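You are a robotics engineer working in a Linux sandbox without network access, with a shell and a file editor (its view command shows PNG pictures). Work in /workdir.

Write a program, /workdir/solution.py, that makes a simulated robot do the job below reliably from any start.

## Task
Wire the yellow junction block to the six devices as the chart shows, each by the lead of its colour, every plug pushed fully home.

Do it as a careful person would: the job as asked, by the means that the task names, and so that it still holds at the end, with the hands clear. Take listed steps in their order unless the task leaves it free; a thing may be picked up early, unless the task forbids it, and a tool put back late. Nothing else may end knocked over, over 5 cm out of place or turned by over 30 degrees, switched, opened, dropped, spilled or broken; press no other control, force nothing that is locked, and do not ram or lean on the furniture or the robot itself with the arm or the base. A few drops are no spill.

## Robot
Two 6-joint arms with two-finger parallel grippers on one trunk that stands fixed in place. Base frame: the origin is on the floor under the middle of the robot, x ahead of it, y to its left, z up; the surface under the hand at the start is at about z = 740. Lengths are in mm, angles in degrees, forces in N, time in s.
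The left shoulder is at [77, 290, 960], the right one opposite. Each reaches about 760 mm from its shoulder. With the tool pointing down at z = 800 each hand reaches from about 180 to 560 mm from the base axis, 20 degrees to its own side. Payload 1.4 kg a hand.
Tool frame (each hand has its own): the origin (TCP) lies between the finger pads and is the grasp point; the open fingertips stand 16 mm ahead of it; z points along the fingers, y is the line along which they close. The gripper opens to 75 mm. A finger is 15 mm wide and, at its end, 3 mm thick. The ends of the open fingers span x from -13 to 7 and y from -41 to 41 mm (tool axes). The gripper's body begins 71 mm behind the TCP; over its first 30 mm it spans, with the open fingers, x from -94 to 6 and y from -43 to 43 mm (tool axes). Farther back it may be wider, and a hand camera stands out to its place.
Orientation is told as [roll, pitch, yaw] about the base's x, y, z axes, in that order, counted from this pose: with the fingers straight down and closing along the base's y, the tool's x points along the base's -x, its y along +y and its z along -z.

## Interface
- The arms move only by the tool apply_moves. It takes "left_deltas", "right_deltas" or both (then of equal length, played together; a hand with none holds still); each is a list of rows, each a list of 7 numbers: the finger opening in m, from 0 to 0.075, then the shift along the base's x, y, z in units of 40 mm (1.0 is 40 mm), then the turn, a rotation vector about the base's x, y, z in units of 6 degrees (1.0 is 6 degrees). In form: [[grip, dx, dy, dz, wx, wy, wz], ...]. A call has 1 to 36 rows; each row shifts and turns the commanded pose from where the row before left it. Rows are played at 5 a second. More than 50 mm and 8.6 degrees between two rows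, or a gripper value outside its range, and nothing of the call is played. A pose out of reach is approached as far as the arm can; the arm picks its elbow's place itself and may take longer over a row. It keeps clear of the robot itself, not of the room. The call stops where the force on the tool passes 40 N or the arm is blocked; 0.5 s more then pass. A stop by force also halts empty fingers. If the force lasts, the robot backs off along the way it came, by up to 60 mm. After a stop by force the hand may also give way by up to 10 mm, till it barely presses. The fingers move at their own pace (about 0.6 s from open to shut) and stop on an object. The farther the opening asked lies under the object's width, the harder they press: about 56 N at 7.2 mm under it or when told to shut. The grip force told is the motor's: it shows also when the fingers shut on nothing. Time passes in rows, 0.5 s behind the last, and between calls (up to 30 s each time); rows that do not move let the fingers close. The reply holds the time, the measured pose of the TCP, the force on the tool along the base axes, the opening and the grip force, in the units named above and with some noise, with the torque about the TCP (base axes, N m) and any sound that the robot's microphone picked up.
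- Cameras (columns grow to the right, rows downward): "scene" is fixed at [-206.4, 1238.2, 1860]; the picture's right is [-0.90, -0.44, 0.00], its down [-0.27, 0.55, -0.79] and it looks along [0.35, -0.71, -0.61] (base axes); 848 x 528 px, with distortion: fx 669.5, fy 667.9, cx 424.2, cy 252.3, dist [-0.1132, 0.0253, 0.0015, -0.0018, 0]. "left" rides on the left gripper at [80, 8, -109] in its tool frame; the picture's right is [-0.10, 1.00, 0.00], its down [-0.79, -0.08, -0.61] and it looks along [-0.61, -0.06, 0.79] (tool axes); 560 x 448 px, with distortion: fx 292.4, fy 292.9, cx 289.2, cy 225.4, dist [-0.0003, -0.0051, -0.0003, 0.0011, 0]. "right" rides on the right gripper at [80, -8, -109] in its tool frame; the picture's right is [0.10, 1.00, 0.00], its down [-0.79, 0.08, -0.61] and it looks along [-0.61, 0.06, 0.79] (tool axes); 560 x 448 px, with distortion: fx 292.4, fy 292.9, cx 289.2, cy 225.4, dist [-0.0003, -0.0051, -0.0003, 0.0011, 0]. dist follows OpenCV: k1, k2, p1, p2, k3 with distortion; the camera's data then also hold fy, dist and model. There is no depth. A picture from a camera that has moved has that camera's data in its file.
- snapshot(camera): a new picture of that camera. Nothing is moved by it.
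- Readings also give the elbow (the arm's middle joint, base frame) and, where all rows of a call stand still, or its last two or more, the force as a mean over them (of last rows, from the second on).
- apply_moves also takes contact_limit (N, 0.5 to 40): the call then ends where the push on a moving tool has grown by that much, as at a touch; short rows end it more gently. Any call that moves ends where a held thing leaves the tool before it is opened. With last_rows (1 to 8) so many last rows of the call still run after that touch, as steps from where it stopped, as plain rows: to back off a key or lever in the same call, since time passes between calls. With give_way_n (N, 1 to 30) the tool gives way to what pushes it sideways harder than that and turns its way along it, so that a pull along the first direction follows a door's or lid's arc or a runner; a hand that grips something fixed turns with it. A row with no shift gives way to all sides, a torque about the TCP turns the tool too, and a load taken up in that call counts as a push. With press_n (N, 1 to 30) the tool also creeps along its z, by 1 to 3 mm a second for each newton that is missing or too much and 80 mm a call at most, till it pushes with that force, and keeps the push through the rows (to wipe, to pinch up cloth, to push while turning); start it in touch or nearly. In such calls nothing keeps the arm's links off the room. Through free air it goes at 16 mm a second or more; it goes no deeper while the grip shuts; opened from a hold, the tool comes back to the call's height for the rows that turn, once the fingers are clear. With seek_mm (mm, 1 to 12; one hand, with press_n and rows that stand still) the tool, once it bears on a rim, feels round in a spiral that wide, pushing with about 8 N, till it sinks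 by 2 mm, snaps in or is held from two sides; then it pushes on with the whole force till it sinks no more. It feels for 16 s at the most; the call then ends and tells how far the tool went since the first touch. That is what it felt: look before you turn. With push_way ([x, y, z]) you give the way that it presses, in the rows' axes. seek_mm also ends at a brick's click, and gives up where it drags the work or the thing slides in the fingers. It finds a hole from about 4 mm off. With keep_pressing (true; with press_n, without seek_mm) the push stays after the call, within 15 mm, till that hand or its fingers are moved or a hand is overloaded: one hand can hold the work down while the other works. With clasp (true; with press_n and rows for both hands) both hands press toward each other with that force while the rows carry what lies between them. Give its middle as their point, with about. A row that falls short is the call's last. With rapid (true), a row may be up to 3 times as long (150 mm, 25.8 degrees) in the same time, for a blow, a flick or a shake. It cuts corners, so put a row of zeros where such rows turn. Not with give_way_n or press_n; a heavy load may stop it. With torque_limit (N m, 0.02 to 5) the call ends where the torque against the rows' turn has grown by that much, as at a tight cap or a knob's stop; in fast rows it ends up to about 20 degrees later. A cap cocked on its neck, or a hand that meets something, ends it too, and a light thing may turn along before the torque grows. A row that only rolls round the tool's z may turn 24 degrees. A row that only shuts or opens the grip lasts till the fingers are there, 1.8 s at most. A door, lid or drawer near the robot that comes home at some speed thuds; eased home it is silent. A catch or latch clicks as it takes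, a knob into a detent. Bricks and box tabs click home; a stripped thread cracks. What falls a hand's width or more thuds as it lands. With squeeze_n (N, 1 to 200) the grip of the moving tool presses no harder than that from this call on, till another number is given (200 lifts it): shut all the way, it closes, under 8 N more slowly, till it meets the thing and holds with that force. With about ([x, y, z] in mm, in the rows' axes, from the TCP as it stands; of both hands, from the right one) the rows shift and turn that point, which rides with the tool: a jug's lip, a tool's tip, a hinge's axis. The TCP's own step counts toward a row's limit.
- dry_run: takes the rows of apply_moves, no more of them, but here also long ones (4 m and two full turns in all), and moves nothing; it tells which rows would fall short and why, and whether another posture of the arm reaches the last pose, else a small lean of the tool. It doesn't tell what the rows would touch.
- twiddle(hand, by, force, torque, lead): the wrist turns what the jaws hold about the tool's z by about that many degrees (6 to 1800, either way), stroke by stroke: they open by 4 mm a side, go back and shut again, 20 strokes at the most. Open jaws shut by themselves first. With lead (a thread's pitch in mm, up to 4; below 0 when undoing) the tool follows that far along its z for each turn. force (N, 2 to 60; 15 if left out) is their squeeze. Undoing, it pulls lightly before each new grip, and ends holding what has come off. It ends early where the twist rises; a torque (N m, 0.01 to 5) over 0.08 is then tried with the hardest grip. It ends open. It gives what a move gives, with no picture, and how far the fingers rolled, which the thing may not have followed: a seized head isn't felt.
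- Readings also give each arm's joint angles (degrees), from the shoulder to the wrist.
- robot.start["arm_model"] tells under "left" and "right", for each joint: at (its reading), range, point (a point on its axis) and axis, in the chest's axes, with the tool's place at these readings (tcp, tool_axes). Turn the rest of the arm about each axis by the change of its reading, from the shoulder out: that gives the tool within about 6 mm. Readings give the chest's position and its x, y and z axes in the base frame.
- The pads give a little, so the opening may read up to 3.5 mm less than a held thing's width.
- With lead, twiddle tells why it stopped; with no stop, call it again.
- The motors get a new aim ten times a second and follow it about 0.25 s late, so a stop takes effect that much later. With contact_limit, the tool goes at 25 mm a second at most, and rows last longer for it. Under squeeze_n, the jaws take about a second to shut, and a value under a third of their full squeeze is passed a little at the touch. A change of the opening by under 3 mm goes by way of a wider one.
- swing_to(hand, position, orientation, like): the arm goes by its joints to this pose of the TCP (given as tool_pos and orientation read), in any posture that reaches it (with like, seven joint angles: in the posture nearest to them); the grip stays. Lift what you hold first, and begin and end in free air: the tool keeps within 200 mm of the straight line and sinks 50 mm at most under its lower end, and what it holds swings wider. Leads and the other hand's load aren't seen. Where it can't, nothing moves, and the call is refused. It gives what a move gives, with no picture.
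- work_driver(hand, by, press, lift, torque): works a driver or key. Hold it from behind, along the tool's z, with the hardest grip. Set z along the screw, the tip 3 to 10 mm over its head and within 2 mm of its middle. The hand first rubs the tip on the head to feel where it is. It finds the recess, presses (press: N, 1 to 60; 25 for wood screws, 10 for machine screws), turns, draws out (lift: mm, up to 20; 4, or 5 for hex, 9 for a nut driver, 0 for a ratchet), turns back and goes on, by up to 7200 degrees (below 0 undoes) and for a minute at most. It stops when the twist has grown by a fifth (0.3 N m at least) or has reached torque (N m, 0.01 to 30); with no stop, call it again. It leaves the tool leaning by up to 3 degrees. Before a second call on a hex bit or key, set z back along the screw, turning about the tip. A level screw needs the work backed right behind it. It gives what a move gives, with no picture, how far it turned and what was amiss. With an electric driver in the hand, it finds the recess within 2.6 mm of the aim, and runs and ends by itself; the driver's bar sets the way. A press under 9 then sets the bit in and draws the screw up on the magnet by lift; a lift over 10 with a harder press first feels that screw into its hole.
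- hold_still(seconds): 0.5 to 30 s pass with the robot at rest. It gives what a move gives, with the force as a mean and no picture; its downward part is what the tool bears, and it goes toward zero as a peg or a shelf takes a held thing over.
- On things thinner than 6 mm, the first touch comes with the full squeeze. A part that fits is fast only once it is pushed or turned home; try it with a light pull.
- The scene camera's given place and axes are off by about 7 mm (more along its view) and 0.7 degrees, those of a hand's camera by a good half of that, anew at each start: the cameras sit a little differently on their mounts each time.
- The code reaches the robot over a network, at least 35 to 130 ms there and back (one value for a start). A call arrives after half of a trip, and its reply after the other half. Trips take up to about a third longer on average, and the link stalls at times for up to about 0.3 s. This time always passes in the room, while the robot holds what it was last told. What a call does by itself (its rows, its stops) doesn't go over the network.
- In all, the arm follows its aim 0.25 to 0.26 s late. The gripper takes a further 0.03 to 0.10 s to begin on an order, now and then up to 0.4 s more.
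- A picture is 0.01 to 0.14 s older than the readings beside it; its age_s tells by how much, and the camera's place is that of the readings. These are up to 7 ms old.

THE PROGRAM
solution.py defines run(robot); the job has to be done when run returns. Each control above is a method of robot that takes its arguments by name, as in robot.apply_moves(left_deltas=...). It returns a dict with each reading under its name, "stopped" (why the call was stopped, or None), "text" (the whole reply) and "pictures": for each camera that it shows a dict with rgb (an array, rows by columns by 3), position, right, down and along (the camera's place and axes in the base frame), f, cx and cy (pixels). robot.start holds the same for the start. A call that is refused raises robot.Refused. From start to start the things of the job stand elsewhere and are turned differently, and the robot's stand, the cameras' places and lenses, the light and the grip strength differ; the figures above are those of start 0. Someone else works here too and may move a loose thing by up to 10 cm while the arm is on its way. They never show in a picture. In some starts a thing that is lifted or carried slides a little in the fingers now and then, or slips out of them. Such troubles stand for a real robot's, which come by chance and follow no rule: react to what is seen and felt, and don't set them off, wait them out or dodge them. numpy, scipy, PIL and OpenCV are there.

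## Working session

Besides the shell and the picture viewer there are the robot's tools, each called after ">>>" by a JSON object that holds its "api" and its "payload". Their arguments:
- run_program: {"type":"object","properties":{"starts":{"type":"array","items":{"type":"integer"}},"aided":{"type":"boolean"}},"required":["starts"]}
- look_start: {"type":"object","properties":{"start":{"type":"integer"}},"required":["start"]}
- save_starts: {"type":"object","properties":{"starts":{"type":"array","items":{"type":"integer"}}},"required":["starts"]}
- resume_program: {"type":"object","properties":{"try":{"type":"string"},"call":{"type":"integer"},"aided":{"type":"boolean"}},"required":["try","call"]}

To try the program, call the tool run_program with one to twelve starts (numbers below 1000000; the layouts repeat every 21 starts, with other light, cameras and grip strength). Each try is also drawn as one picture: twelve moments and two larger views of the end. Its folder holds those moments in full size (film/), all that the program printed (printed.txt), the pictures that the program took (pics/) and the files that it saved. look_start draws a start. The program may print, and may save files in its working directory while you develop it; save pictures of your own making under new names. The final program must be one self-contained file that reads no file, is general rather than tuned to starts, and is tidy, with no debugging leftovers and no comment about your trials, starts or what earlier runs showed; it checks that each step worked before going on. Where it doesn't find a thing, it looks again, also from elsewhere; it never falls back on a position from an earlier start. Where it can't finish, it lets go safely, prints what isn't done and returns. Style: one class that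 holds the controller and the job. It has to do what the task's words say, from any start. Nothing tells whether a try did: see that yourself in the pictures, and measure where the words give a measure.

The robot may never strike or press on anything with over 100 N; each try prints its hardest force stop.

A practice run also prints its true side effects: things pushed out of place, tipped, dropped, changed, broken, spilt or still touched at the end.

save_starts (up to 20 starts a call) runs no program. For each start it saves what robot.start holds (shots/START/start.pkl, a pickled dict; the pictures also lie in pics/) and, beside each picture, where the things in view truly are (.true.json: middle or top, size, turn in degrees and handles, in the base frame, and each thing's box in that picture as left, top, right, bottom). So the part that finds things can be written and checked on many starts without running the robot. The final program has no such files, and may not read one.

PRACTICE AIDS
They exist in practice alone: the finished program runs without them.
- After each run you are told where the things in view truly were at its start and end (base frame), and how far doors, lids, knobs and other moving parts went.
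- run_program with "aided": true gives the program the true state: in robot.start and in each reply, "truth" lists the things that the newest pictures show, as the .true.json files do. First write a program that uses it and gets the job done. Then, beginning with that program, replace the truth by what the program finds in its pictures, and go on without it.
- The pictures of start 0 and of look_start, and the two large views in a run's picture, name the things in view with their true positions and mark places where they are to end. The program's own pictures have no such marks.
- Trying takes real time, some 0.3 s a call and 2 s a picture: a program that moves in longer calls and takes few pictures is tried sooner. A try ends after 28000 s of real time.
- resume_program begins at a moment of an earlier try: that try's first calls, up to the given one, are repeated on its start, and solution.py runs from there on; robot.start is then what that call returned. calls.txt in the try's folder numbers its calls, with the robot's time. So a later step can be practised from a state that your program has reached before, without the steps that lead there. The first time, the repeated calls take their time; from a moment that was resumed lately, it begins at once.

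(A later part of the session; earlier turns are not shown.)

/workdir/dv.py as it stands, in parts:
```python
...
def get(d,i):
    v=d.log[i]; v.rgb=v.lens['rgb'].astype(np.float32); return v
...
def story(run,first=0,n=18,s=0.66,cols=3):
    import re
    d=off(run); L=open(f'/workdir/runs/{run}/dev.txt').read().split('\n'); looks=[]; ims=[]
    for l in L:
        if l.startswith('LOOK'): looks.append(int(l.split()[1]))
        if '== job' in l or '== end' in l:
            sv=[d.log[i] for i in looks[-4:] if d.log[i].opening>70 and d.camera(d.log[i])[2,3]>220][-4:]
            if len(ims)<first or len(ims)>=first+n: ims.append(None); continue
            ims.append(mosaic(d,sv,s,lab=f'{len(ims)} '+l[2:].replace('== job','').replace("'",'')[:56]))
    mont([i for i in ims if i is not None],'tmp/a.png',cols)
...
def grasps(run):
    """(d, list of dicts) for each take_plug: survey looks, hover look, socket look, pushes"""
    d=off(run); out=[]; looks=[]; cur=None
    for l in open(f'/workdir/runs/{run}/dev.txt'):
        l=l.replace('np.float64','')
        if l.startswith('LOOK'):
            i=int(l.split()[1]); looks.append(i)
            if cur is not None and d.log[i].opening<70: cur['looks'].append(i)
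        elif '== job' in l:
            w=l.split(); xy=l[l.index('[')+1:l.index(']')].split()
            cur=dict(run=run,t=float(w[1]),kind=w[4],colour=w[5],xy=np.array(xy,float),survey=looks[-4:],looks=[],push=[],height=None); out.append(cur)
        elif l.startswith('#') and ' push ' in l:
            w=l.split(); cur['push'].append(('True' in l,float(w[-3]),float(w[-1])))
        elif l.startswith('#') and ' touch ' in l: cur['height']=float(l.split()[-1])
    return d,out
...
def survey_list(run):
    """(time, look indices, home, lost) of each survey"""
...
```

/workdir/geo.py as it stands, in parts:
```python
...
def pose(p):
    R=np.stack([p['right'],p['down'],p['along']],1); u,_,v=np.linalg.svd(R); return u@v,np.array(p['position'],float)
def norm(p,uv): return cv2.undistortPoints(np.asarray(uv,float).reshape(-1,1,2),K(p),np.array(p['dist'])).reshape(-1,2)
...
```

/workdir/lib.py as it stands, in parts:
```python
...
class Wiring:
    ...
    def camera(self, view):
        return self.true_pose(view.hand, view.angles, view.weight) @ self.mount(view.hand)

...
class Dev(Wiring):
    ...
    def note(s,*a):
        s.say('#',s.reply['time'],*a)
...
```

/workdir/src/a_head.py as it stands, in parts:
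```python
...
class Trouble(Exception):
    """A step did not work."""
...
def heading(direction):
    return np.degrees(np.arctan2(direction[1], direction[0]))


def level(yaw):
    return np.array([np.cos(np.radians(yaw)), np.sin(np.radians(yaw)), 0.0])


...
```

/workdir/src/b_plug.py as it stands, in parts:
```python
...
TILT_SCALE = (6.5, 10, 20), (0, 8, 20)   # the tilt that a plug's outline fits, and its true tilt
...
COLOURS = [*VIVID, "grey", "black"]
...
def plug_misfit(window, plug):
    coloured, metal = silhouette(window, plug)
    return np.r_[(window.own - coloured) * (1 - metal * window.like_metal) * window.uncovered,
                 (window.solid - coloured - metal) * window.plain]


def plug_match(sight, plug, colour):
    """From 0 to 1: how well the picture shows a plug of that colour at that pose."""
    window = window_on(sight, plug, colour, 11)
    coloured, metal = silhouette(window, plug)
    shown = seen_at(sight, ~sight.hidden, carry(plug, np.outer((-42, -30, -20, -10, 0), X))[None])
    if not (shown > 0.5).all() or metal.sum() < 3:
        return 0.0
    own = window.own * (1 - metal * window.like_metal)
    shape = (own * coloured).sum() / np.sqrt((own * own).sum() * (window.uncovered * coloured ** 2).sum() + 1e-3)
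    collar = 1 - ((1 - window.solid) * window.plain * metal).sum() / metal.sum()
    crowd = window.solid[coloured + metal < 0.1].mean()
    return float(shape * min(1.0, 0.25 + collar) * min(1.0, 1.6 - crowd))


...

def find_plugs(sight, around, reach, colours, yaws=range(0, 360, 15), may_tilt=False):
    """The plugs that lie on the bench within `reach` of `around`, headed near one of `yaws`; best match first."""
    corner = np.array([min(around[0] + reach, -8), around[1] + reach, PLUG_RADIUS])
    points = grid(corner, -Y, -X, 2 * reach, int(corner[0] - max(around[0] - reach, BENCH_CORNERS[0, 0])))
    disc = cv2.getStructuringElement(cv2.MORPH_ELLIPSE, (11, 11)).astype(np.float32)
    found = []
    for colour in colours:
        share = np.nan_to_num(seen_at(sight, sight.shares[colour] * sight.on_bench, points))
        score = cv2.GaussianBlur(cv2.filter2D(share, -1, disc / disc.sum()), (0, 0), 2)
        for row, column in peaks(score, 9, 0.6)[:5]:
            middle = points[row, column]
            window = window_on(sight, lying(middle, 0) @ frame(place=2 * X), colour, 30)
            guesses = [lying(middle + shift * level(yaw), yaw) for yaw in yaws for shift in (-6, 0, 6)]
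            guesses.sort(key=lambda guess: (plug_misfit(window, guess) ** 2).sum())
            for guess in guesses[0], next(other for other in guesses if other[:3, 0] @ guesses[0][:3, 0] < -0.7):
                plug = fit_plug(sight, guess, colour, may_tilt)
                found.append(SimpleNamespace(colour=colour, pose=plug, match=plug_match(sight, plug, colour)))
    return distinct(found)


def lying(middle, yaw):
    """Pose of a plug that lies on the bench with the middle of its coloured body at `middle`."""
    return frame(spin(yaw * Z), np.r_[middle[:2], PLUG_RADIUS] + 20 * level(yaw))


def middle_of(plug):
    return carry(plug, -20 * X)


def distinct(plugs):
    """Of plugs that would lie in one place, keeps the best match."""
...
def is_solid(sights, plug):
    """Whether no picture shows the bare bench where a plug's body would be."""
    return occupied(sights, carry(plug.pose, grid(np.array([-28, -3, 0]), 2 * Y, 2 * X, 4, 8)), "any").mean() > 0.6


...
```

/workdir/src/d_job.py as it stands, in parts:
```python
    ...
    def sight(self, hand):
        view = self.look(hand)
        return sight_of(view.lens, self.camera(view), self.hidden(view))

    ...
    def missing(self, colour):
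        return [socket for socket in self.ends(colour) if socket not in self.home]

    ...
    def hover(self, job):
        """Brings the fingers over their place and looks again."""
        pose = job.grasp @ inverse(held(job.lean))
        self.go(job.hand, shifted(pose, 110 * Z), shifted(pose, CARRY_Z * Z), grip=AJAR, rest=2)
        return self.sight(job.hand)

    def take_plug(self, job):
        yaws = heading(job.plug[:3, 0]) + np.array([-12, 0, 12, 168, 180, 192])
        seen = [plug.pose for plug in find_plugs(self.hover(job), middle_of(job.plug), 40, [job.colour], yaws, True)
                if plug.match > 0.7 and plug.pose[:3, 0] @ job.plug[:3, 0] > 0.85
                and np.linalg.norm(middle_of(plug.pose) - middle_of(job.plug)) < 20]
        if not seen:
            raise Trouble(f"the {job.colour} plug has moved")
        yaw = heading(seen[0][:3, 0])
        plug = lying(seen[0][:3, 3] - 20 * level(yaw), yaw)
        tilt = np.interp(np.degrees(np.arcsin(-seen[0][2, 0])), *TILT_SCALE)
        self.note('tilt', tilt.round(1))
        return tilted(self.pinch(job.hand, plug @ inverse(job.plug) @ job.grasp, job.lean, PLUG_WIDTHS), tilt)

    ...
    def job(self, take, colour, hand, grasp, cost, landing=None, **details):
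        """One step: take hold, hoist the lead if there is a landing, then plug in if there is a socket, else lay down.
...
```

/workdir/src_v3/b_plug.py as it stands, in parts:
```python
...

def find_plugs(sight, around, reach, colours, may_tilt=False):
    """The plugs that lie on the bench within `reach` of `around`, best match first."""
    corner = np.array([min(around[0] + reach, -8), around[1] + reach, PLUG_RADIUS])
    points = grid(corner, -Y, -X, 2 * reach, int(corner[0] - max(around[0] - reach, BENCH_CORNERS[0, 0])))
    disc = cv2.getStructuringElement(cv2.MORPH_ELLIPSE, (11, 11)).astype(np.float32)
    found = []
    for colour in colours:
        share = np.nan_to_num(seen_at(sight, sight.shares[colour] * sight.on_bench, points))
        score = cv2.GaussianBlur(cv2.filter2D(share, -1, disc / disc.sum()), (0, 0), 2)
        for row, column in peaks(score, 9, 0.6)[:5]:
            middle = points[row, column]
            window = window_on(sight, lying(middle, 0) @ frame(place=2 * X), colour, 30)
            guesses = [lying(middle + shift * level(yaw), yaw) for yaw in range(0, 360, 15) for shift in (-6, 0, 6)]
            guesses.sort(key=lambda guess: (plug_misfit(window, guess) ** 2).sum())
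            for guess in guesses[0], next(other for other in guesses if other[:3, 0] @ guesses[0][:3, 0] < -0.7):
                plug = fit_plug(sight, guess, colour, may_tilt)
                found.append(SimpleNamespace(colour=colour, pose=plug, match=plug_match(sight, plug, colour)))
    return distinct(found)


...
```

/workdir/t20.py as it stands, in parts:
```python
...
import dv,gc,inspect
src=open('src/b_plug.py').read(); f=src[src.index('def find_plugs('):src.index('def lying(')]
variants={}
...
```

```bash
cd /workdir && python3 - <<'EOF'
def sub(p,old,new,n=1):
    s=open(p).read(); assert s.count(old)==n,(p,old,s.count(old)); open(p,'w').write(s.replace(old,new))
def cut(p,a,b,new):
    s=open(p).read(); i=s.index(a); j=s.index(b,i); open(p,'w').write(s[:i]+new+s[j:])
B,D='src/b_plug.py','src/d_job.py'
sub(B,"colours, yaws=range(0, 360, 15), may_tilt=False):","colours, may_tilt=False):")
sub(B,"`around`, headed near one of `yaws`; best match first.","`around`, best match first.")
sub(B,"for yaw in yaws for shift in (-6, 0, 6)]","for yaw in range(0, 360, 15) for shift in (-6, 0, 6)]")
sub(B,"guesses.sort(key=lambda guess: (plug_misfit(window, guess) ** 2).sum())","guesses.sort(key=partial(plug_doubt, window))")
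sub(B,'def plug_match(','''def plug_doubt(window, plug):
    """The misfit in one number. What the plug lacks counts most, as what is left over may be another plug."""
    misfit = plug_misfit(window, plug)
    return (misfit ** 2 * np.where(misfit < 0, 2.5, 1)).sum()


def plug_match(''')
cut(D,"        yaws = heading(job.plug[:3, 0])","        self.note('tilt'",'''        def distance(pose):
            return np.linalg.norm(middle_of(pose) - middle_of(job.plug))

        plugs = find_plugs(self.hover(job), middle_of(job.plug), 40, [job.colour], may_tilt=True)
        seen = min((plug.pose for plug in plugs if plug.match > 0.75 and plug.pose[:3, 0] @ job.plug[:3, 0] > 0.8),
                   key=distance, default=None)
        if seen is None or distance(seen) > 20:
            raise Trouble(f"the {job.colour} plug is not where it was seen")
        yaw = heading(seen[:3, 0])
        plug = lying(seen[:3, 3] - 20 * level(yaw), yaw)
        tilt = np.interp(np.degrees(np.arcsin(-seen[2, 0])), *TILT_SCALE)
''')
EOF
sh build.sh; cat > t21.py <<'EOF'
from dv import *
import gc
for run in sys.argv[1:]:
    d,S=survey_list(run); P=[l for l in open(f'runs/{run}/dev.txt') if l.startswith('#') and ' plugs ' in l]; same=0
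    for (t,looks,home,lost),l in list(zip(S,P))[:20:2]:
        old=eval(l[l.index('['):l.rindex('] [')+1].replace('np.float64',''))
        sights=[sight(d,get(d,i)) for i in looks]
        for i in looks: d.log[i].rgb=None
        d.home=set(home); cols=[c for c in COLOURS if d.missing(c)]
        found=distinct([p for s in sights for p in find_plugs(s,(-170,s.camera[1,3]),240,cols) if p.match>.75 and middle_of(p.pose)[0]<-22 and is_solid(sights,p)])
        new=[(p.colour,middle_of(p.pose)[:2].round().tolist(),round(heading(p.pose[:3,0])),round(p.match,2)) for c in cols for p in [q for q in found if q.colour==c][:len(d.missing(c))]]
        eq=lambda a,b: a[0]==b[0] and np.linalg.norm(np.subtract(a[1],b[1]))<8 and abs((a[2]-b[2]+180)%360-180)<15
        gone=[o[:4] for o in old if not any(eq(o,n) for n in new)]; came=[n for n in new if not any(eq(o,n) for o in old)]; same+=len(old)-len(gone)
        if gone or came: print(run[9:],t,'gone',gone,'came',came)
    print(run,'same',same); del d; gc.collect()
EOF
(python3 t21.py 016_start106 016_start115 017_start136 017_start143 019_start147 > tmp/o1 &  python3 t21.py 016_start118 017_start140 019_start158 019_start167 019_start162 > tmp/o2; wait); cat tmp/o1 tmp/o2 | sed "s/'//g;s/\.0\b//g"
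```

```text
016_start106 same 43
016_start115 same 39
017_start136 same 52
017_start143 same 66
147 693.4 gone [(black, [-110, 29], 96, 0.84), (black, [-95, 38], 132, 0.83)] came [(black, [-103, 31], 78, 0.85)]
147 856.4 gone [] came [(black, [-93, 32], 114, 0.82)]
019_start147 same 50
016_start118 same 45
140 770.3 gone [(black, [-63, 77], 2, 0.96)] came [(black, [-57, 77], -174, 0.97)]
017_start140 same 58
019_start158 same 81
019_start167 same 61
019_start162 same 57
```

```bash
cd /workdir && ls && cat build.sh && cat exp.py && wc -l src/*.py && cat src/dev.py
```

```text
__pycache__
build.sh
devbase.py
dv.py
exp.py
geo.py
kinfit.py
lg.sh
lib.py
mont.py
pics
runs
sfm.py
sfmuse.py
sh.py
shots
solution.py
src
src_v1
src_v2
src_v3
start0
t1.py
t10.py
t11.py
t12.py
t13.py
t14.py
t15.py
t16.py
t17.py
t18.py
t19.py
t2.py
t20.py
t21.py
t3.py
t4.py
t5.py
t6.py
t7.py
t8.py
t9.py
tmp
vis.py
cd /workdir; cat src/a_*.py $(ls src/b_*.py 2>/dev/null) src/c_*.py $(ls src/d_*.py 2>/dev/null) src/dev.py > lib.py; cat lib.py exp.py > solution.py; python3 -m py_compile solution.py
RESUME=None
STRESS=True
class Run(Dev):
    def prepare(s):
        if s.robot.start['time']>1:
            s.restore(RESUME)
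            for h in SIDE: s.arms[h].aim=s.reading(h)
        else:
            super().prepare(); s.report(); s.dump('cal.pkl')
        s.rng=np.random.default_rng(int(abs(sum(s.robot.start['left_tool_pos']))*10)); s.drops=3*STRESS
    def go(s,hand,*poses,**o):
        if s.__dict__.get('drops') and s.holding(hand) and o.get('step') in (48,12,20) and s.rng.random()<.17:
            s.drops-=1; s.note('TROUBLE drop',o.get('step')); s.set_grip(hand,20); s.move(hand,rest=5); s.check_hold(hand)
        return super().go(hand,*poses,**o)
    def socket_seen(s,hand,*a):
        if s.__dict__.get('drops') and s.rng.random()<.08:
            s.drops-=1; s.note('TROUBLE drop carried'); s.set_grip(hand,20); s.move(hand,rest=5); s.check_hold(hand)
        return super().socket_seen(hand,*a)
def run(robot):
    d=Run(robot)
    try: d.work()
    finally: d.dump()
  262 src/a_head.py
  278 src/b_plug.py
   63 src/b_zchart.py
  334 src/c_ctrl.py
  515 src/d_job.py
   63 src/dev.py
 1515 total


import pickle, time
SPY=False
class Dev(Wiring):
    def __init__(s, robot):
        s.log=[]; s.out=open('dev.txt','w')
        s.aided='truth' in robot.start
        class R:
            def __getattr__(_,k): return getattr(robot,k)
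            def snapshot(_,**o):
                s.snap=robot.snapshot(**o); return s.snap
        super().__init__(R())
    def say(s,*a):
        print(*a,file=s.out,flush=True)
    def play(s, h, rows, **o):
        r=super().play(h,rows,**o); R=s.reply
        T=s.tool(h); e=gap(s.reading(h),s.arms[h].aim)
        s.say('  t',R['time'],h[0],'n',len(rows),o,'tcp',T[:3,3].round(1),'lag',e[0].round(1),'F',R[h+'_contact_force'],'w',R[h+'_width'],R[h+'_grip_force'],(R['stopped'] or '')[:110], *[l for l in s.heard.split('\n') if not l.startswith(('left_','right_','chest','time','left joints','right joints','stopped'))])
        return r
    def look(s,h,tag=''):
        v=super().look(h); v.tag=tag; v.time=s.reply['time']
        v.truth=None
        s.log.append(SimpleNamespace(**{**v.__dict__,'rgb':None,'lens':{k:x for k,x in v.lens.items() if k!='rgb'}})); s.say('LOOK',len(s.log)-1,h,tag)
        return v
    def truth(s):
        r=s.robot.snapshot(camera='scene'); out=[]
        for t in r.get('truth',[]):
            if 'plug' in t['name']:
                out.append((t['name'].split()[0],carry(inverse(s.station),t['centre']),t['yaw']+90-heading(s.station[:3,0]),t['tilt']))
        return out
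    def note(s,*a):
        s.say('#',s.reply['time'],*a)
    def check(s,h,hold,colour,tag):
        if not (s.aided and SPY): return
        v=s.look(h,tag+' '+colour); v.hold=hold; v.colour=colour
        c=carry(s.tool(h)@hold,-18*X)
        tr=[(n,p,y,t) for n,p,y,t in s.truths(v) if n==colour and np.linalg.norm(p-c)<40]
        v.truth=tr; v.model=c
        s.say('#   ',tag,'model',c.round(1),'truth',[(p.round(1).tolist(),round(y),t) for n,p,y,t in tr])
    def spy(s,colour,h,tag,n=1):
        if not s.aided: return
        for k in range(n):
            s.robot.snapshot(camera='scene'); T=s.tool(h)[:3,3]
            s.say('#   ',tag,'tcp',T.round(),[(p.round().tolist(),round(y),t) for n_,p,y,t in s.truths(None) if n_==colour and np.linalg.norm(p-T)>60])
            if k<n-1: s.go_by(h,STILL,2)
    def truths(s,v):
        return [(t['name'].split()[0],carry(inverse(s.station),t['centre']),t['yaw']+90-heading(s.station[:3,0]),t['tilt']) for t in s.snap.get('truth',[]) if 'plug' in t['name']]
    def dump(s,name='log.pkl'):
        st={k:v for k,v in s.__dict__.items() if k not in('robot','out','reply','log','views','snap','sights','aided','popped','heard')}
        def slim(v):
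            d=dict(v.__dict__); d['rgb']=None; return SimpleNamespace(**d)
        st['views']=[slim(v) for v in s.views]; st['log']=[slim(v) for v in s.log]
        st['reply']={k:v for k,v in s.reply.items() if k!='pictures'}
        pickle.dump(st,open(name,'wb'))
    def restore(s,name):
        st=pickle.load(open(name,'rb')); st.pop('reply'); st.pop('log'); s.__dict__.update(st)
        for v in s.views: v.rgb=v.lens['rgb'].astype(np.float32)
    def report(s):
        s.say('station',s.station[:3,3].round(1),round(heading(s.station[:3,0]),2),'sag',s.sag.round(2),'sockets',np.round(s.sockets,1))
        for h,a in s.arms.items(): s.say(h,a.offsets.round(2),a.mount_error.round(2),None if a.fingertips is None else a.fingertips[2].round(1).tolist())
        s.say('views',[(len(v.sockets),round(float(np.abs(project(v.lens,s.camera(v),[s.socket(k) for k in v.sockets])-list(v.sockets.values())).max()),1)) for v in s.views])
np.set_printoptions(suppress=True,linewidth=200)
```

```bash
cd /workdir && cat src/a_head.py
```

```text
"""Wires the junction block to the six devices as the chart shows.

Places are in mm in the station frame: its origin is on the bench under the middle
of the block's front face, x points into the sockets, y to the left and z up.
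Poses are 4 x 4 matrices.
"""
from contextlib import suppress
from functools import lru_cache, partial
from itertools import combinations, permutations, product
from types import SimpleNamespace

import cv2
import numpy as np
from scipy.optimize import least_squares, linear_sum_assignment
from scipy.spatial.transform import Rotation

SIDE = {"left": 1, "right": -1}
JOINTS = [0, 1, 3, 4, 5, 6]        # the readings that stand for real joints
USUAL_POSTURE = np.array([20.0, 25, 105, 30, 95, 20])
BENCH_Z = 740.0                    # in the base frame, refined by the cameras
SOCKET_Z = 38.0
SOCKET_PITCH = 38.0
OPEN = 75.0
FINGERTIP = np.array([6.5, 0.0, 16.0])   # rear corner of the fingertips, tool frame
X, Y, Z = np.eye(3)
STILL = np.zeros(3)
LEAN = 25.0                        # of the fingers, so that they clear the boxes
STEEP = 10.0                       # a lean that reaches nearer to the trunk
HOLD_AT = -25.0                    # where along a plug the fingertips' rear corner comes down
AJAR = 26.0                        # the opening that goes round one plug
PLUG_WIDTHS = (10.5, 15.0)         # what the opening reads on a plug
CARRY_Z = 75.0
HOIST_Z = 590.0                    # a lead that is held this high by one plug hangs free
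CABLE = 430.0                      # length between the plugs
BOX_TOP = 72.0
TOUCH_Z = 2.5                      # height of FINGERTIP when the pads touch the bench
DROOP = 0.8                        # how much lower than reckoned a held plug's pin is
ROCKING = (3, 6, 8, 5, 1, -3, -6, -3, 1, 5, 9, 13, 9, 5, 1, -3, -6, -3, 0, 0)   # tilts that free a wedged pin
RESCUE = 3.5                       # the least cost of taking a lead by its cable
GIVE = np.array([0.2, 0.2, 0.2, 6.1, 5.6, 5.7])   # degrees that each joint yields per N m


class Trouble(Exception):
    """A step did not work."""


# ---------------------------------------------------------------- geometry

def unit(v):
    return v / np.linalg.norm(v)


def spin(vector):
    """Rotation matrix of a rotation vector in degrees."""
    return cv2.Rodrigues(np.radians(np.asarray(vector, float)))[0]


def turn_of(matrix):
    """Rotation vector, in degrees, of a rotation matrix."""
    return Rotation.from_matrix(matrix).as_rotvec(degrees=True)


def frame(rotation=np.eye(3), place=(0, 0, 0)):
    pose = np.eye(4)
    pose[:3, :3], pose[:3, 3] = rotation, place
    return pose


def inverse(pose):
    return frame(pose[:3, :3].T, -pose[:3, :3].T @ pose[:3, 3])


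def carry(pose, points):
    return np.asarray(points, float) @ pose[:3, :3].T + pose[:3, 3]


def shifted(pose, by):
    return frame(pose[:3, :3], pose[:3, 3] + by)


def tool_pose(place, lean=0.0, yaw=0.0, roll=0.0):
    """Fingers down, leant forward by `lean` and then turned by `yaw` degrees."""
    return frame(spin(yaw * Z) @ spin(-lean * Y) @ spin(roll * X) @ np.diag([-1.0, 1, -1]), place)


def gap(pose, goal):
    """Shift and turn that take `pose` to `goal`."""
    return goal[:3, 3] - pose[:3, 3], turn_of(goal[:3, :3] @ pose[:3, :3].T)


def between(pose, goal, share):
    shift, turn = gap(pose, goal)
    return frame(spin(share * turn) @ pose[:3, :3], pose[:3, 3] + share * shift)


def heading(direction):
    return np.degrees(np.arctan2(direction[1], direction[0]))


def level(yaw):
    return np.array([np.cos(np.radians(yaw)), np.sin(np.radians(yaw)), 0.0])


def forward(model, angles):
    """Tool pose, joint axes and points on them for six joint angles."""
    rotation, place, axes, points = np.eye(3), np.zeros(3), [], []
    for axis, point, angle in zip(model.axes, model.points, angles - model.angles):
        axes.append(rotation @ axis)
        points.append(rotation @ point + place)
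        rotation = rotation @ spin(axis * angle)
        place = points[-1] - rotation @ point
    return frame(rotation, place) @ model.tool, np.array(axes), np.array(points)


def backward(model, goal, angles):
    """Joint angles near `angles` that put the tool at `goal`, or None."""
    for _ in range(25):
        pose, axes, points = forward(model, angles)
        shift, turn = gap(pose, goal)
        if np.abs(shift).max() < 0.01 and np.abs(turn).max() < 0.002:
            return angles
        jacobian = np.vstack([np.radians(np.cross(axes, pose[:3, 3] - points)).T, 4 * axes.T])
        step = np.linalg.solve(jacobian.T @ jacobian + 1e-3 * np.eye(6), jacobian.T @ np.r_[shift, 4 * turn])
        angles = angles + step * min(1.0, 25 / np.abs(step).max())
    return None


def hand_weight(model, angles):
    """Torque of the hand's own weight about each joint, in N m; the joints yield to it."""
    pose, axes, points = forward(model, angles)
    middle = (2 * points[5] + pose[:3, 3]) / 3
    return np.einsum("ij,ij->i", axes, np.cross(middle - points, -Z)) * 0.01


# ---------------------------------------------------------------- pictures

def project(lens, camera, points):
    """Pixels at which a camera at pose `camera` sees `points`."""
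    seen = (np.asarray(points, float) - camera[:3, 3]) @ camera[:3, :3]
    depth = np.maximum(seen[..., 2], 1.0)
    x, y = np.clip(seen[..., 0] / depth, -2, 2), np.clip(seen[..., 1] / depth, -2, 2)
    k1, k2, p1, p2 = lens["dist"][:4]
    r2 = x * x + y * y
    bulge = 1 + k1 * r2 + k2 * r2 * r2
    return np.stack([lens["f"] * (x * bulge + 2 * p1 * x * y + p2 * (r2 + 2 * x * x)) + lens["cx"],
                     lens["fy"] * (y * bulge + p1 * (r2 + 2 * y * y) + 2 * p2 * x * y) + lens["cy"]], -1)


def rays(lens, camera, pixels):
    matrix = np.array([[lens["f"], 0, lens["cx"]], [0, lens["fy"], lens["cy"]], [0, 0, 1]])
    flat = cv2.undistortPoints(np.asarray(pixels, float).reshape(-1, 1, 2), matrix, np.asarray(lens["dist"], float))
    return np.c_[flat.reshape(-1, 2), np.ones(len(flat))] @ camera[:3, :3].T


def on_plane(lens, camera, pixels, normal, offset):
    """Where the rays through `pixels` meet the plane normal . p = offset."""
    ray = rays(lens, camera, pixels)
    return camera[:3, 3] + ray * ((offset - camera[:3, 3] @ normal) / (ray @ normal))[:, None]


def sample(image, pixels):
    """Values of `image` at an array of pixels (rows by columns by 2); NaN outside."""
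    pixels = pixels.astype(np.float32)
    return cv2.remap(image.astype(np.float32, copy=False), pixels[..., 0], pixels[..., 1], cv2.INTER_LINEAR,
                     borderMode=cv2.BORDER_CONSTANT, borderValue=(np.nan,) * 3)


def grid(origin, across, down, columns, rows):
    """Points of a plane: `across` and `down` are the steps from one to the next."""
    return origin + np.arange(rows)[:, None, None] * down + np.arange(columns)[None, :, None] * across


def peaks(score, radius, least):
    """Rows and columns of the local maxima of `score`, best first."""
    top = cv2.dilate(score, np.ones((2 * radius + 1,) * 2, np.uint8))
    found = np.argwhere((score >= top) & (score > least))
    return found[np.argsort(-score[tuple(found.T)])]


def find_rings(patch, scale):
    """Centres (column, row) of the sockets in a head-on picture with `scale` pixels per mm.

    All edges of a socket are circles about one centre, and its middle is dark.
    """
    smooth = cv2.GaussianBlur(np.sqrt(patch), (0, 0), 0.35 * scale)
    gx, gy = (np.nan_to_num(cv2.Sobel(smooth, -1, *order)) for order in ((1, 0), (0, 1)))
    xx, yy, xy = (gx * gx).sum(2), (gy * gy).sum(2), (gx * gy).sum(2)
    damp = 1 / np.sqrt(xx + yy + 1e-3)
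    reach = int(10.5 * scale)
    v, u = np.mgrid[-reach:reach + 1, -reach:reach + 1].astype(np.float32)
    radius, angle = np.hypot(u, v) / scale, np.arctan2(v, u)
    band = ((radius > 1.5) & (radius < 10)) / np.maximum(radius, 3)
    radial = (cv2.filter2D((xx - yy) * damp, -1, band * np.cos(2 * angle))
              + cv2.filter2D(2 * xy * damp, -1, band * np.sin(2 * angle)))
    score = radial / (cv2.filter2D((xx + yy) * damp, -1, band) + 0.25 * band.sum())
    rim = (np.abs(radius - 3.2) < 0.8).astype(np.float32)
    for part in (np.maximum(np.cos(angle - way), 0) * rim for way in np.arange(4) * np.pi / 2):
        outward = cv2.filter2D(gx.sum(2), -1, part * np.cos(angle)) + cv2.filter2D(gy.sum(2), -1, part * np.sin(angle))
        score[outward < 0.4 * part.sum()] = 0
    centres = []
    for row, column in peaks(score, reach, 0.5):
        if min(row, column, score.shape[0] - 1 - row, score.shape[1] - 1 - column) < reach:
            continue
        window = np.s_[row - reach:row + reach + 1, column - reach:column + reach + 1]
        a, b, c, centre = xx[window], yy[window], xy[window], np.zeros(2)
        for _ in range(4):
            du, dv = u - centre[0], v - centre[1]
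            askew = (b * du * du - 2 * c * du * dv + a * dv * dv) / (a + b + 1e-6)
            weight = (np.hypot(du, dv) < 10 * scale) / (1 + askew / (0.8 * scale) ** 2) ** 2
            normal = np.array([[(weight * b).sum(), -(weight * c).sum()], [-(weight * c).sum(), (weight * a).sum()]])
            centre = np.linalg.solve(normal, [(weight * (b * u - c * v)).sum(), (weight * (a * v - c * u)).sum()])
        shell = (np.hypot(u - centre[0], v - centre[1]) / scale / 0.75).astype(int)
        inside = shell < 12
        values, shell = np.nan_to_num(smooth[window])[inside], shell[inside]
        means = np.stack([np.bincount(shell, channel) for channel in values.T], 1) / np.bincount(shell).clip(1)[:, None]
        if (values - means[shell]).var(0).sum() < min(0.55 * values.var(0).sum(), values.var(0).sum() - 0.15):
            centres.append(centre + (column, row))
    return np.reshape(centres, (-1, 2))


def find_hole(patch, scale, reach):
    """Offset (right, down; mm) from the middle of a head-on picture to a socket's hole within `reach`; or None."""
    grey = cv2.GaussianBlur(np.log(np.nan_to_num(patch).mean(2) + 3), (0, 0), 0.25 * scale)
    v, u = (np.indices(grey.shape) - len(grey) // 2) / scale
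    radius, angle = np.hypot(u, v), np.arctan2(v, u)
    rises = []
    for way in np.arange(8) * np.pi / 4:
        hole, rim = ((np.abs(radius - middle) < 0.5) * (np.cos(angle - way) > 0.8) for middle in (1.9, 3.4))
        rises.append(cv2.filter2D(grey, -1, rim / rim.sum() - hole / hole.sum()))
    score = np.sort(rises, axis=0)[1:5].mean(0) * (radius < reach)
    return np.array([u.flat[score.argmax()], v.flat[score.argmax()]]) if score.max() > 0.25 else None


def find_block_row(points):
    """Indices of the six evenly spaced points (y, z) that are the block's sockets, left to right."""
    best, least = None, 4.0
    for first, last in permutations(range(len(points)), 2):
        span = points[first] - points[last]
        if not (3.5 * SOCKET_PITCH < span[0] < 7 * SOCKET_PITCH and abs(span[1]) < 0.25 * span[0]):
            continue
        distance = np.linalg.norm(points - (points[first] - np.linspace(0, 1, 6)[:, None] * span)[:, None], axis=2)
        if distance.min(1).max() < least:
            best, least = distance.argmin(1), distance.min(1).max()
    return best


def find_fingertip(grey, near):
    """Pixel of the dark fingertip that points up the picture within 25 pixels of `near`."""
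    zoom, half = 4, 30
    corner = np.round(near) - half
    patch = sample(grey, grid(corner, np.array([1, 0]) / zoom, np.array([0, 1]) / zoom, 2 * half * zoom, 80 * zoom))
    edge = 0.55 * np.percentile(patch[-20 * zoom:], 10) + 0.45 * np.percentile(patch[:40 * zoom], 30)
    dark = cv2.morphologyEx((patch < edge).astype(np.uint8), cv2.MORPH_OPEN, np.ones((5, 5), np.uint8))
    labels = cv2.connectedComponents(dark)[1]
    if not labels[-1].any():
        return None
    finger = labels == np.bincount(labels[-1][labels[-1] > 0]).argmax()
    top = finger.any(1).argmax()
    span = np.flatnonzero(finger[min(top + 2 * zoom, len(finger) - 1)])
    if top == 0 or len(span) > 12 * zoom:
        return None
    return corner + np.array([span.mean(), top]) / zoom
```

```bash
cd /workdir && cat src/c_ctrl.py
```

```text
class Wiring:
    """The controller of the two arms, and the job."""

    def __init__(self, robot):
        self.robot = robot
        self.reply = robot.start
        chest = frame(Rotation.from_matrix(np.transpose(self.reply["chest axes"])).as_matrix(),
                      self.reply["chest position"])
        self.arms = {}
        for hand, told in self.reply["arm_model"].items():
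            axes = np.array([unit(np.array(told["axis"][j])) for j in JOINTS]) @ chest[:3, :3].T
            tool = frame(Rotation.from_matrix(np.transpose(told["tool_axes"])).as_matrix(), told["tcp"])
            model = SimpleNamespace(axes=axes, points=carry(chest, told["point"])[JOINTS], tool=chest @ tool,
                                    angles=np.array(told["at"])[JOINTS], limits=np.array(told["range"])[JOINTS])
            self.arms[hand] = SimpleNamespace(model=model, aim=self.reading(hand), grip=OPEN, mount=None,
                                              offsets=np.zeros(12), mount_error=np.zeros(6), fingertips=None)
        self.sag = np.array([0, 0.25, 0, 0.4, 0.4, 0])     # degrees per N m
        self.station = frame(place=(0, 0, BENCH_Z))      # in the base frame
        self.sockets = []                                # y of each; the first six are the block's
        self.wanted = {}                                 # colour that belongs in each socket
        self.pluggers = {}                               # hands that can plug into each socket
        self.pushed = set()                              # sockets whose plug was heard to snap home
        self.home = set()                                # those of them that are still filled
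        self.doubtful = set()                            # those of them whose plug may have been drawn back
        self.popped = False                              # whether a plug was heard to give since the last survey
        self.heard = ""                                  # what the last move told
        self.sights = []                                 # the latest pictures of the whole bench
        self.tries = []                                  # what was tried where
        self.views = []                                  # pictures that the calibration rests on

    # ------------------------------------------------------------ where the hands are

    def reading(self, hand):
        """The tool's pose in the base frame, as the motors tell it."""
        turn = Rotation.from_euler("xyz", self.reply[hand + "_orientation"], degrees=True).as_matrix()
        return frame(turn @ np.diag([-1.0, 1, -1]), self.reply[hand + "_tool_pos"])

    def joints(self, hand, pose):
        """Joint readings, finer than told, for a pose that was just read."""
        told = np.array(self.reply[hand + "_joint angles"])[JOINTS]
        angles = backward(self.arms[hand].model, pose, told)
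        return told if angles is None else angles

    def joint_error(self, hand, angles, weight=None):
        """How far the joints truly stand from their readings."""
        arm = self.arms[hand]
        weight = hand_weight(arm.model, angles) if weight is None else weight
        return arm.offsets[:6] + arm.offsets[6:] * (angles - USUAL_POSTURE) / 50 + self.sag * weight

    def true_pose(self, hand, angles, weight=None):
        angles = angles + self.joint_error(hand, angles, weight)
        return inverse(self.station) @ forward(self.arms[hand].model, angles)[0]

    def tool(self, hand):
        return self.true_pose(hand, self.joints(hand, self.reading(hand)))

    def mount(self, hand):
        """The camera's pose in the tool frame."""
        arm = self.arms[hand]
        return arm.mount @ frame(spin(arm.mount_error[3:]), arm.mount_error[:3])

    def camera(self, view):
        return self.true_pose(view.hand, view.angles, view.weight) @ self.mount(view.hand)

    def posture(self, hand, pose, margin=1.0):
        """Joint readings at which the tool truly is at `pose`, or None if the arm can't get there."""
        arm = self.arms[hand]
        goal = self.station @ pose
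        bearing = -SIDE[hand] * heading(goal[:3, 3] - arm.model.points[0])
        twist = bearing + SIDE[hand] * heading(np.cross(goal[:3, 1], Z))
        angles = backward(arm.model, goal, np.r_[bearing, USUAL_POSTURE[1:5], twist])
        if angles is None:
            return None
        angles = angles - self.joint_error(hand, angles - self.joint_error(hand, angles))
        inside = (angles > arm.model.limits[:, 0] + margin) & (angles < arm.model.limits[:, 1] - margin)
        return angles if inside.all() else None

    # ------------------------------------------------------------ moving

    def play(self, hand, rows, **options):
        """Plays rows of (shift in mm, turn in degrees); returns why they were cut short, if they were."""
        arm = self.arms[hand]
        deltas = [[arm.grip / 1000, *map(float, shift / 40), *map(float, turn / 6)] for shift, turn in rows]
        self.heard, cut_short = "", None
        while deltas and not cut_short:
            try:
                self.reply = self.robot.apply_moves(**{hand + "_deltas": deltas[:36]}, **options)
            except self.robot.Refused as refusal:
                raise Trouble(f"a move was refused: {refusal}") from refusal
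            self.heard += self.reply["text"]
            cut_short = self.reply["stopped"] or ("out of reach" if "out of reach" in self.reply["text"] else None)
            deltas = deltas[36:]
        self.popped |= "pop" in self.heard
        for shift, turn in rows:
            arm.aim = frame(spin(turn) @ arm.aim[:3, :3], arm.aim[:3, 3] + shift)
        if cut_short:
            arm.aim = self.reading(hand)
        return cut_short

    def follow(self, hand, aims, step=40, rest=0, **options):
        """Takes the arm's command through `aims`, at most `step` mm a row, and rests for `rest` rows."""
        rows = []
        for last, aim in zip([self.arms[hand].aim, *aims], aims):
            shift, turn = gap(last, aim)
            count = int(max(np.linalg.norm(shift) / step, np.linalg.norm(turn) / 6)) + 1
            rows += [(shift / count, turn / count)] * count
        return self.play(hand, rows + [(STILL, STILL)] * rest, **options)

    def aim_for(self, hand, pose, point=STILL, force=0):
        """The command under which the soft arm rests at `pose` while the tool's `point` pushes along x with `force`."""
        model = self.arms[hand].model
        angles = self.posture(hand, pose)
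        if angles is None:
            raise Trouble(f"the {hand} hand cannot reach {pose[:3, 3].round()}")
        tool, axes, points = forward(model, angles)
        torque = np.einsum("ij,ij->i", axes, np.cross(carry(tool, point) - points, self.station[:3, 0] * force))
        give = GIVE * torque / 1000
        return forward(model, angles + np.sign(give) * np.interp(np.abs(give), (0, 12, 25), (0, 12, 16.5)))[0]

    def move(self, hand, *poses, step=30, grip=None, **options):
        """Takes the tool through `poses`; returns why it was cut short, if it was."""
        aims = [self.aim_for(hand, pose) for pose in poses]
        if grip is not None:
            self.arms[hand].grip = grip
        return self.follow(hand, aims, step, **options)

    def go(self, hand, *poses, **options):
        cut_short = self.move(hand, *poses, **options)
        if cut_short:
            raise Trouble(f"the {hand} hand was stopped: {cut_short}")

    def go_by(self, hand, shift, **options):
        return self.follow(hand, [shifted(self.arms[hand].aim, self.station[:3, :3] @ shift)], **options)

    def settle(self, hand, pose):
        """Makes up for what the arm trails behind its command."""
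        for _ in range(3):
            shift = gap(self.tool(hand), pose)[0] * (0.4, 1, 1)
            if np.linalg.norm(shift) < 1.2:
                break
            self.go_by(hand, 0.7 * shift, rest=2)

    def set_grip(self, hand, grip):
        self.move(hand, grip=grip, rest=1)

    def visit(self, hand, pose, grip=OPEN):
        """Takes the empty hand to a pose in free air, if it reaches that.

        A stop leaves the arm's command known only roughly; resting here, the arm shows it again.
        """
        if self.posture(hand, pose) is None:
            return False
        self.move(hand, pose, grip=grip, rest=2)
        self.arms[hand].aim = between(self.arms[hand].aim, self.reading(hand), 0.4)
        return True

    def park(self, hand):
        self.visit(hand, inverse(self.station) @ tool_pose((330, SIDE[hand] * 320, 985), 8))

    def look(self, hand):
        picture = self.robot.snapshot(camera=hand)["pictures"][hand]
        axes = np.stack([picture["right"], picture["down"], picture["along"]], 1)
        given = frame(Rotation.from_matrix(axes).as_matrix(), picture["position"])
        arm = self.arms[hand]
        if arm.mount is None:
            arm.mount = inverse(self.reading(hand)) @ given
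        angles = self.joints(hand, given @ inverse(arm.mount))
        return SimpleNamespace(hand=hand, lens=picture, rgb=picture["rgb"].astype(np.float32), angles=angles,
                               weight=hand_weight(arm.model, angles), opening=self.reply[hand + "_width"], sockets={})

    # ------------------------------------------------------------ calibration

    def rings_in(self, view, left=520, right=-520, margin=25):
        """Places (y, z) on the front plane at which a picture shows sockets, and their pixels."""
        camera, scale = self.camera(view), 2
        corner = np.array([0, left, SOCKET_Z + margin])
        points = grid(corner, -Y / scale, -Z / scale, int((left - right) * scale), 2 * margin * scale)
        found = corner - find_rings(sample(view.rgb, project(view.lens, camera, points)), scale) @ [Y, Z] / scale
        return found[:, 1:], project(view.lens, camera, found)

    def socket(self, index):
        return np.array([0, self.sockets[index], SOCKET_Z])

    def fit(self):
        """Fits the station's place, the arms' joint offsets and the cameras' mounts to the views."""
        def pack():
            return np.concatenate([self.station[:3, 3], [heading(self.station[:3, 0])], self.sag]
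                                  + [np.r_[arm.offsets, arm.mount_error] for arm in self.arms.values()]
                                  + [self.sockets[6:]])

        def unpack(values):
            self.station, self.sag = frame(spin(values[3] * Z), values[:3]), values[4:10]
            for arm, own in zip(self.arms.values(), values[10:46].reshape(2, 18)):
                arm.offsets, arm.mount_error = own[:12], own[12:]
            self.sockets[6:] = values[46:]

        def misfit(values):
            unpack(values)
            off = [project(view.lens, self.camera(view), [self.socket(k) for k in view.sockets])
                   - list(view.sockets.values()) for view in self.views]
            for hand, arm in self.arms.items():
                if arm.fingertips is not None:
                    lens, points, pixels = arm.fingertips
                    off.append(3 * (project(lens, self.mount(hand), points) - pixels))
            off = np.concatenate(off).ravel() / 0.6
            return np.r_[off / (1 + (off / 4) ** 2) ** 0.25, (values - usual) / spread]

        start = pack()
        usual = np.r_[start[:2], BENCH_Z, 0, 0, 0.25, 0, 0.4, 0.4, 0, np.zeros(36), start[46:]]
        spread = np.r_[200, 200, 0.3, 10, 0.01, 0.05, 0.05, 0.15, 0.2, 0.01,
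                       np.tile([2] * 6 + [0.4] * 6 + [4] * 3 + [0.4] * 3, 2), np.full(len(start) - 46, 50)]
        unpack(least_squares(misfit, start, method="lm", x_scale=np.minimum(spread, 2), ftol=1e-4).x)

    def find_block(self, view):
        """Finds the block's six sockets in a picture, however far off the arm's readings are."""
        hsv = cv2.cvtColor(view.rgb / 255, cv2.COLOR_RGB2HSV)
        yellow = (np.abs(hsv[..., 0] - 50) < 14) & (hsv[..., 1] > 0.5)
        yellow = cv2.morphologyEx(yellow.astype(np.uint8), cv2.MORPH_OPEN, np.ones((7, 7), np.uint8))
        count, _, stats, centres = cv2.connectedComponentsWithStats(yellow)
        if count < 2:
            return False
        if not self.views:
            middle = on_plane(view.lens, self.camera(view), centres[1 + stats[1:, 4].argmax()], Z, 45)[0]
            self.station = shifted(self.station, (middle - 15 * X) * (1, 1, 0))
            self.sockets = list(SOCKET_PITCH * (2.5 - np.arange(6)))
        places, pixels = self.rings_in(view, 200, -200, 80)
        row = find_block_row(places)
        if row is None:
            return False
        view.sockets = dict(enumerate(pixels[row]))
        self.views.append(view)
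        self.fit()
        return True

    def add_view(self, view):
        """Adds the sockets that a picture shows to the calibration; unknown ones are devices'."""
        for reach in (12, 4):
            places, pixels = self.rings_in(view)
            view.sockets = {}
            for (y, z), pixel in zip(places, pixels):
                off = np.hypot(np.array(self.sockets) - y, z - SOCKET_Z)
                if off.min() < reach:
                    view.sockets[int(off.argmin())] = pixel
                elif reach == 4 and abs(z - SOCKET_Z) < 3 and off.min() > 45:
                    view.sockets[len(self.sockets)] = pixel
                    self.sockets.append(y)
            self.views = [other for other in self.views if other is not view]
            if len(view.sockets) < 2:
                return
            self.views.append(view)
            self.fit()

    def find_fingertips(self, hand):
        """The open fingertips in the hand's own pictures tell where its camera sits."""
        views = [view for view in self.views if view.hand == hand]
        greys = np.percentile([view.rgb.mean(2) for view in views], (100, 90, 75), axis=0)
        points, pixels = FINGERTIP + np.outer([-1, 1], (OPEN / 2 + 1.5) * Y), []
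        for near in project(views[0].lens, self.arms[hand].mount, points):
            found = [pixel for pixel in (find_fingertip(grey, near) for grey in greys) if pixel is not None]
            agreed = [one for one, other in combinations(found, 2) if np.linalg.norm(one - other) < 1.5]
            pixels += agreed[:1]
        if len(pixels) == 2:
            self.arms[hand].fingertips = views[0].lens, points, np.array(pixels)
            self.fit()

    def seek_block(self, hand):
        for x, y, z, lean in ((360, 60, 960, 45), (330, 0, 1000, 35), (350, 150, 1000, 35), (340, 60, 920, 40)):
            self.visit(hand, inverse(self.station) @ tool_pose((x, SIDE[hand] * y, z), lean))
            view = self.look(hand)
            if self.find_block(view):
                return self.add_view(view)
        raise Trouble("the junction block was not found")

    def study_boxes(self, hand, aside):
        """Looks at the sockets from many sides, which calibrates the arm and its camera."""
        side = SIDE[hand]
        if all(view.hand != hand for view in self.views):
            self.seek_block(hand)
        for x, y, z, lean, yaw in ((-130, -30, 130, 45, -15), (-170, 30, 85, 30, 25), (-80, 130, 85, 42, 0),
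                                   (-200, 170, 85, 30, -25), (-90, 290, 90, 42, 0), (-190, 340, 110, 32, -10),
                                   (-170, 220, 200, 30, 0)):
            if self.visit(hand, tool_pose((x, side * (y + aside), z + aside / 2), lean, side * yaw)):
                self.add_view(self.look(hand))
        self.find_fingertips(hand)
        self.park(hand)

    # ------------------------------------------------------------ reading the chart

    def hidden(self, view):
        return hand_mask(view.lens, self.mount(view.hand), view.opening)

    def labels(self, socket):
        """The lettering under a device's socket, from each picture that shows it well."""
        points = grid(np.array([0, self.sockets[socket] + 26, 21]), -Y / 3, -Z / 3, 157, 60)
        for view in self.views:
            pixels = project(view.lens, self.camera(view), points)
            if (sample(self.hidden(view), pixels) < 0.5).all() and np.linalg.norm(pixels[0, 0] - pixels[0, -1]) > 45:
                yield lettering(sample(view.rgb, pixels))

    def read_chart(self):
        """Learns which colour belongs in each socket: the chart's names are matched with the devices' labels."""
        labels = [np.reshape(list(self.labels(socket)), (-1, 96 * 20)) for socket in range(6, len(self.sockets))]
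        alike = np.zeros((6, len(labels)))
        for pitch, hand in product((8, 4, 12), SIDE):
            camera = frame(spin(-pitch * Y) @ np.transpose([Y, Z, X]), (-300, 25, 260))
            self.visit(hand, camera @ inverse(self.mount(hand)), grip=4)
            view = self.look(hand)
            self.park(hand)
            rows = chart_rows(view.rgb, self.hidden(view))
            if rows is None:
                continue
            colours, words = rows
            alike = np.maximum(alike, np.transpose([(own @ words.T).max(0, initial=0) for own in labels]))
            order, devices = linear_sum_assignment(-alike)
            self.note('chart', colours, np.round(self.sockets)[devices + 6], alike[order, devices].round(2))
            if (alike[order, devices] > 0.6).sum() >= min(6, len(labels) - 1):
                self.wanted = dict(zip([*range(6), *map(int, devices + 6)], colours * 2))
                return

    def prepare(self):
        """Finds all sockets, calibrates both arms on them and reads the chart."""
        for hand in SIDE:
            self.park(hand)
        for aside in (0, 20, 40):
            for hand in SIDE:
                self.study_boxes(hand, aside)
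            if len(self.sockets) >= 12 and (aside or all(arm.fingertips for arm in self.arms.values())):
                self.read_chart()
            if self.wanted:
                self.pluggers = {k: [hand for hand in SIDE if self.can_plug(hand, k)] for k in self.wanted}
                return
        raise Trouble("the chart could not be read" if len(self.sockets) >= 12 else "not all sockets were found")
```

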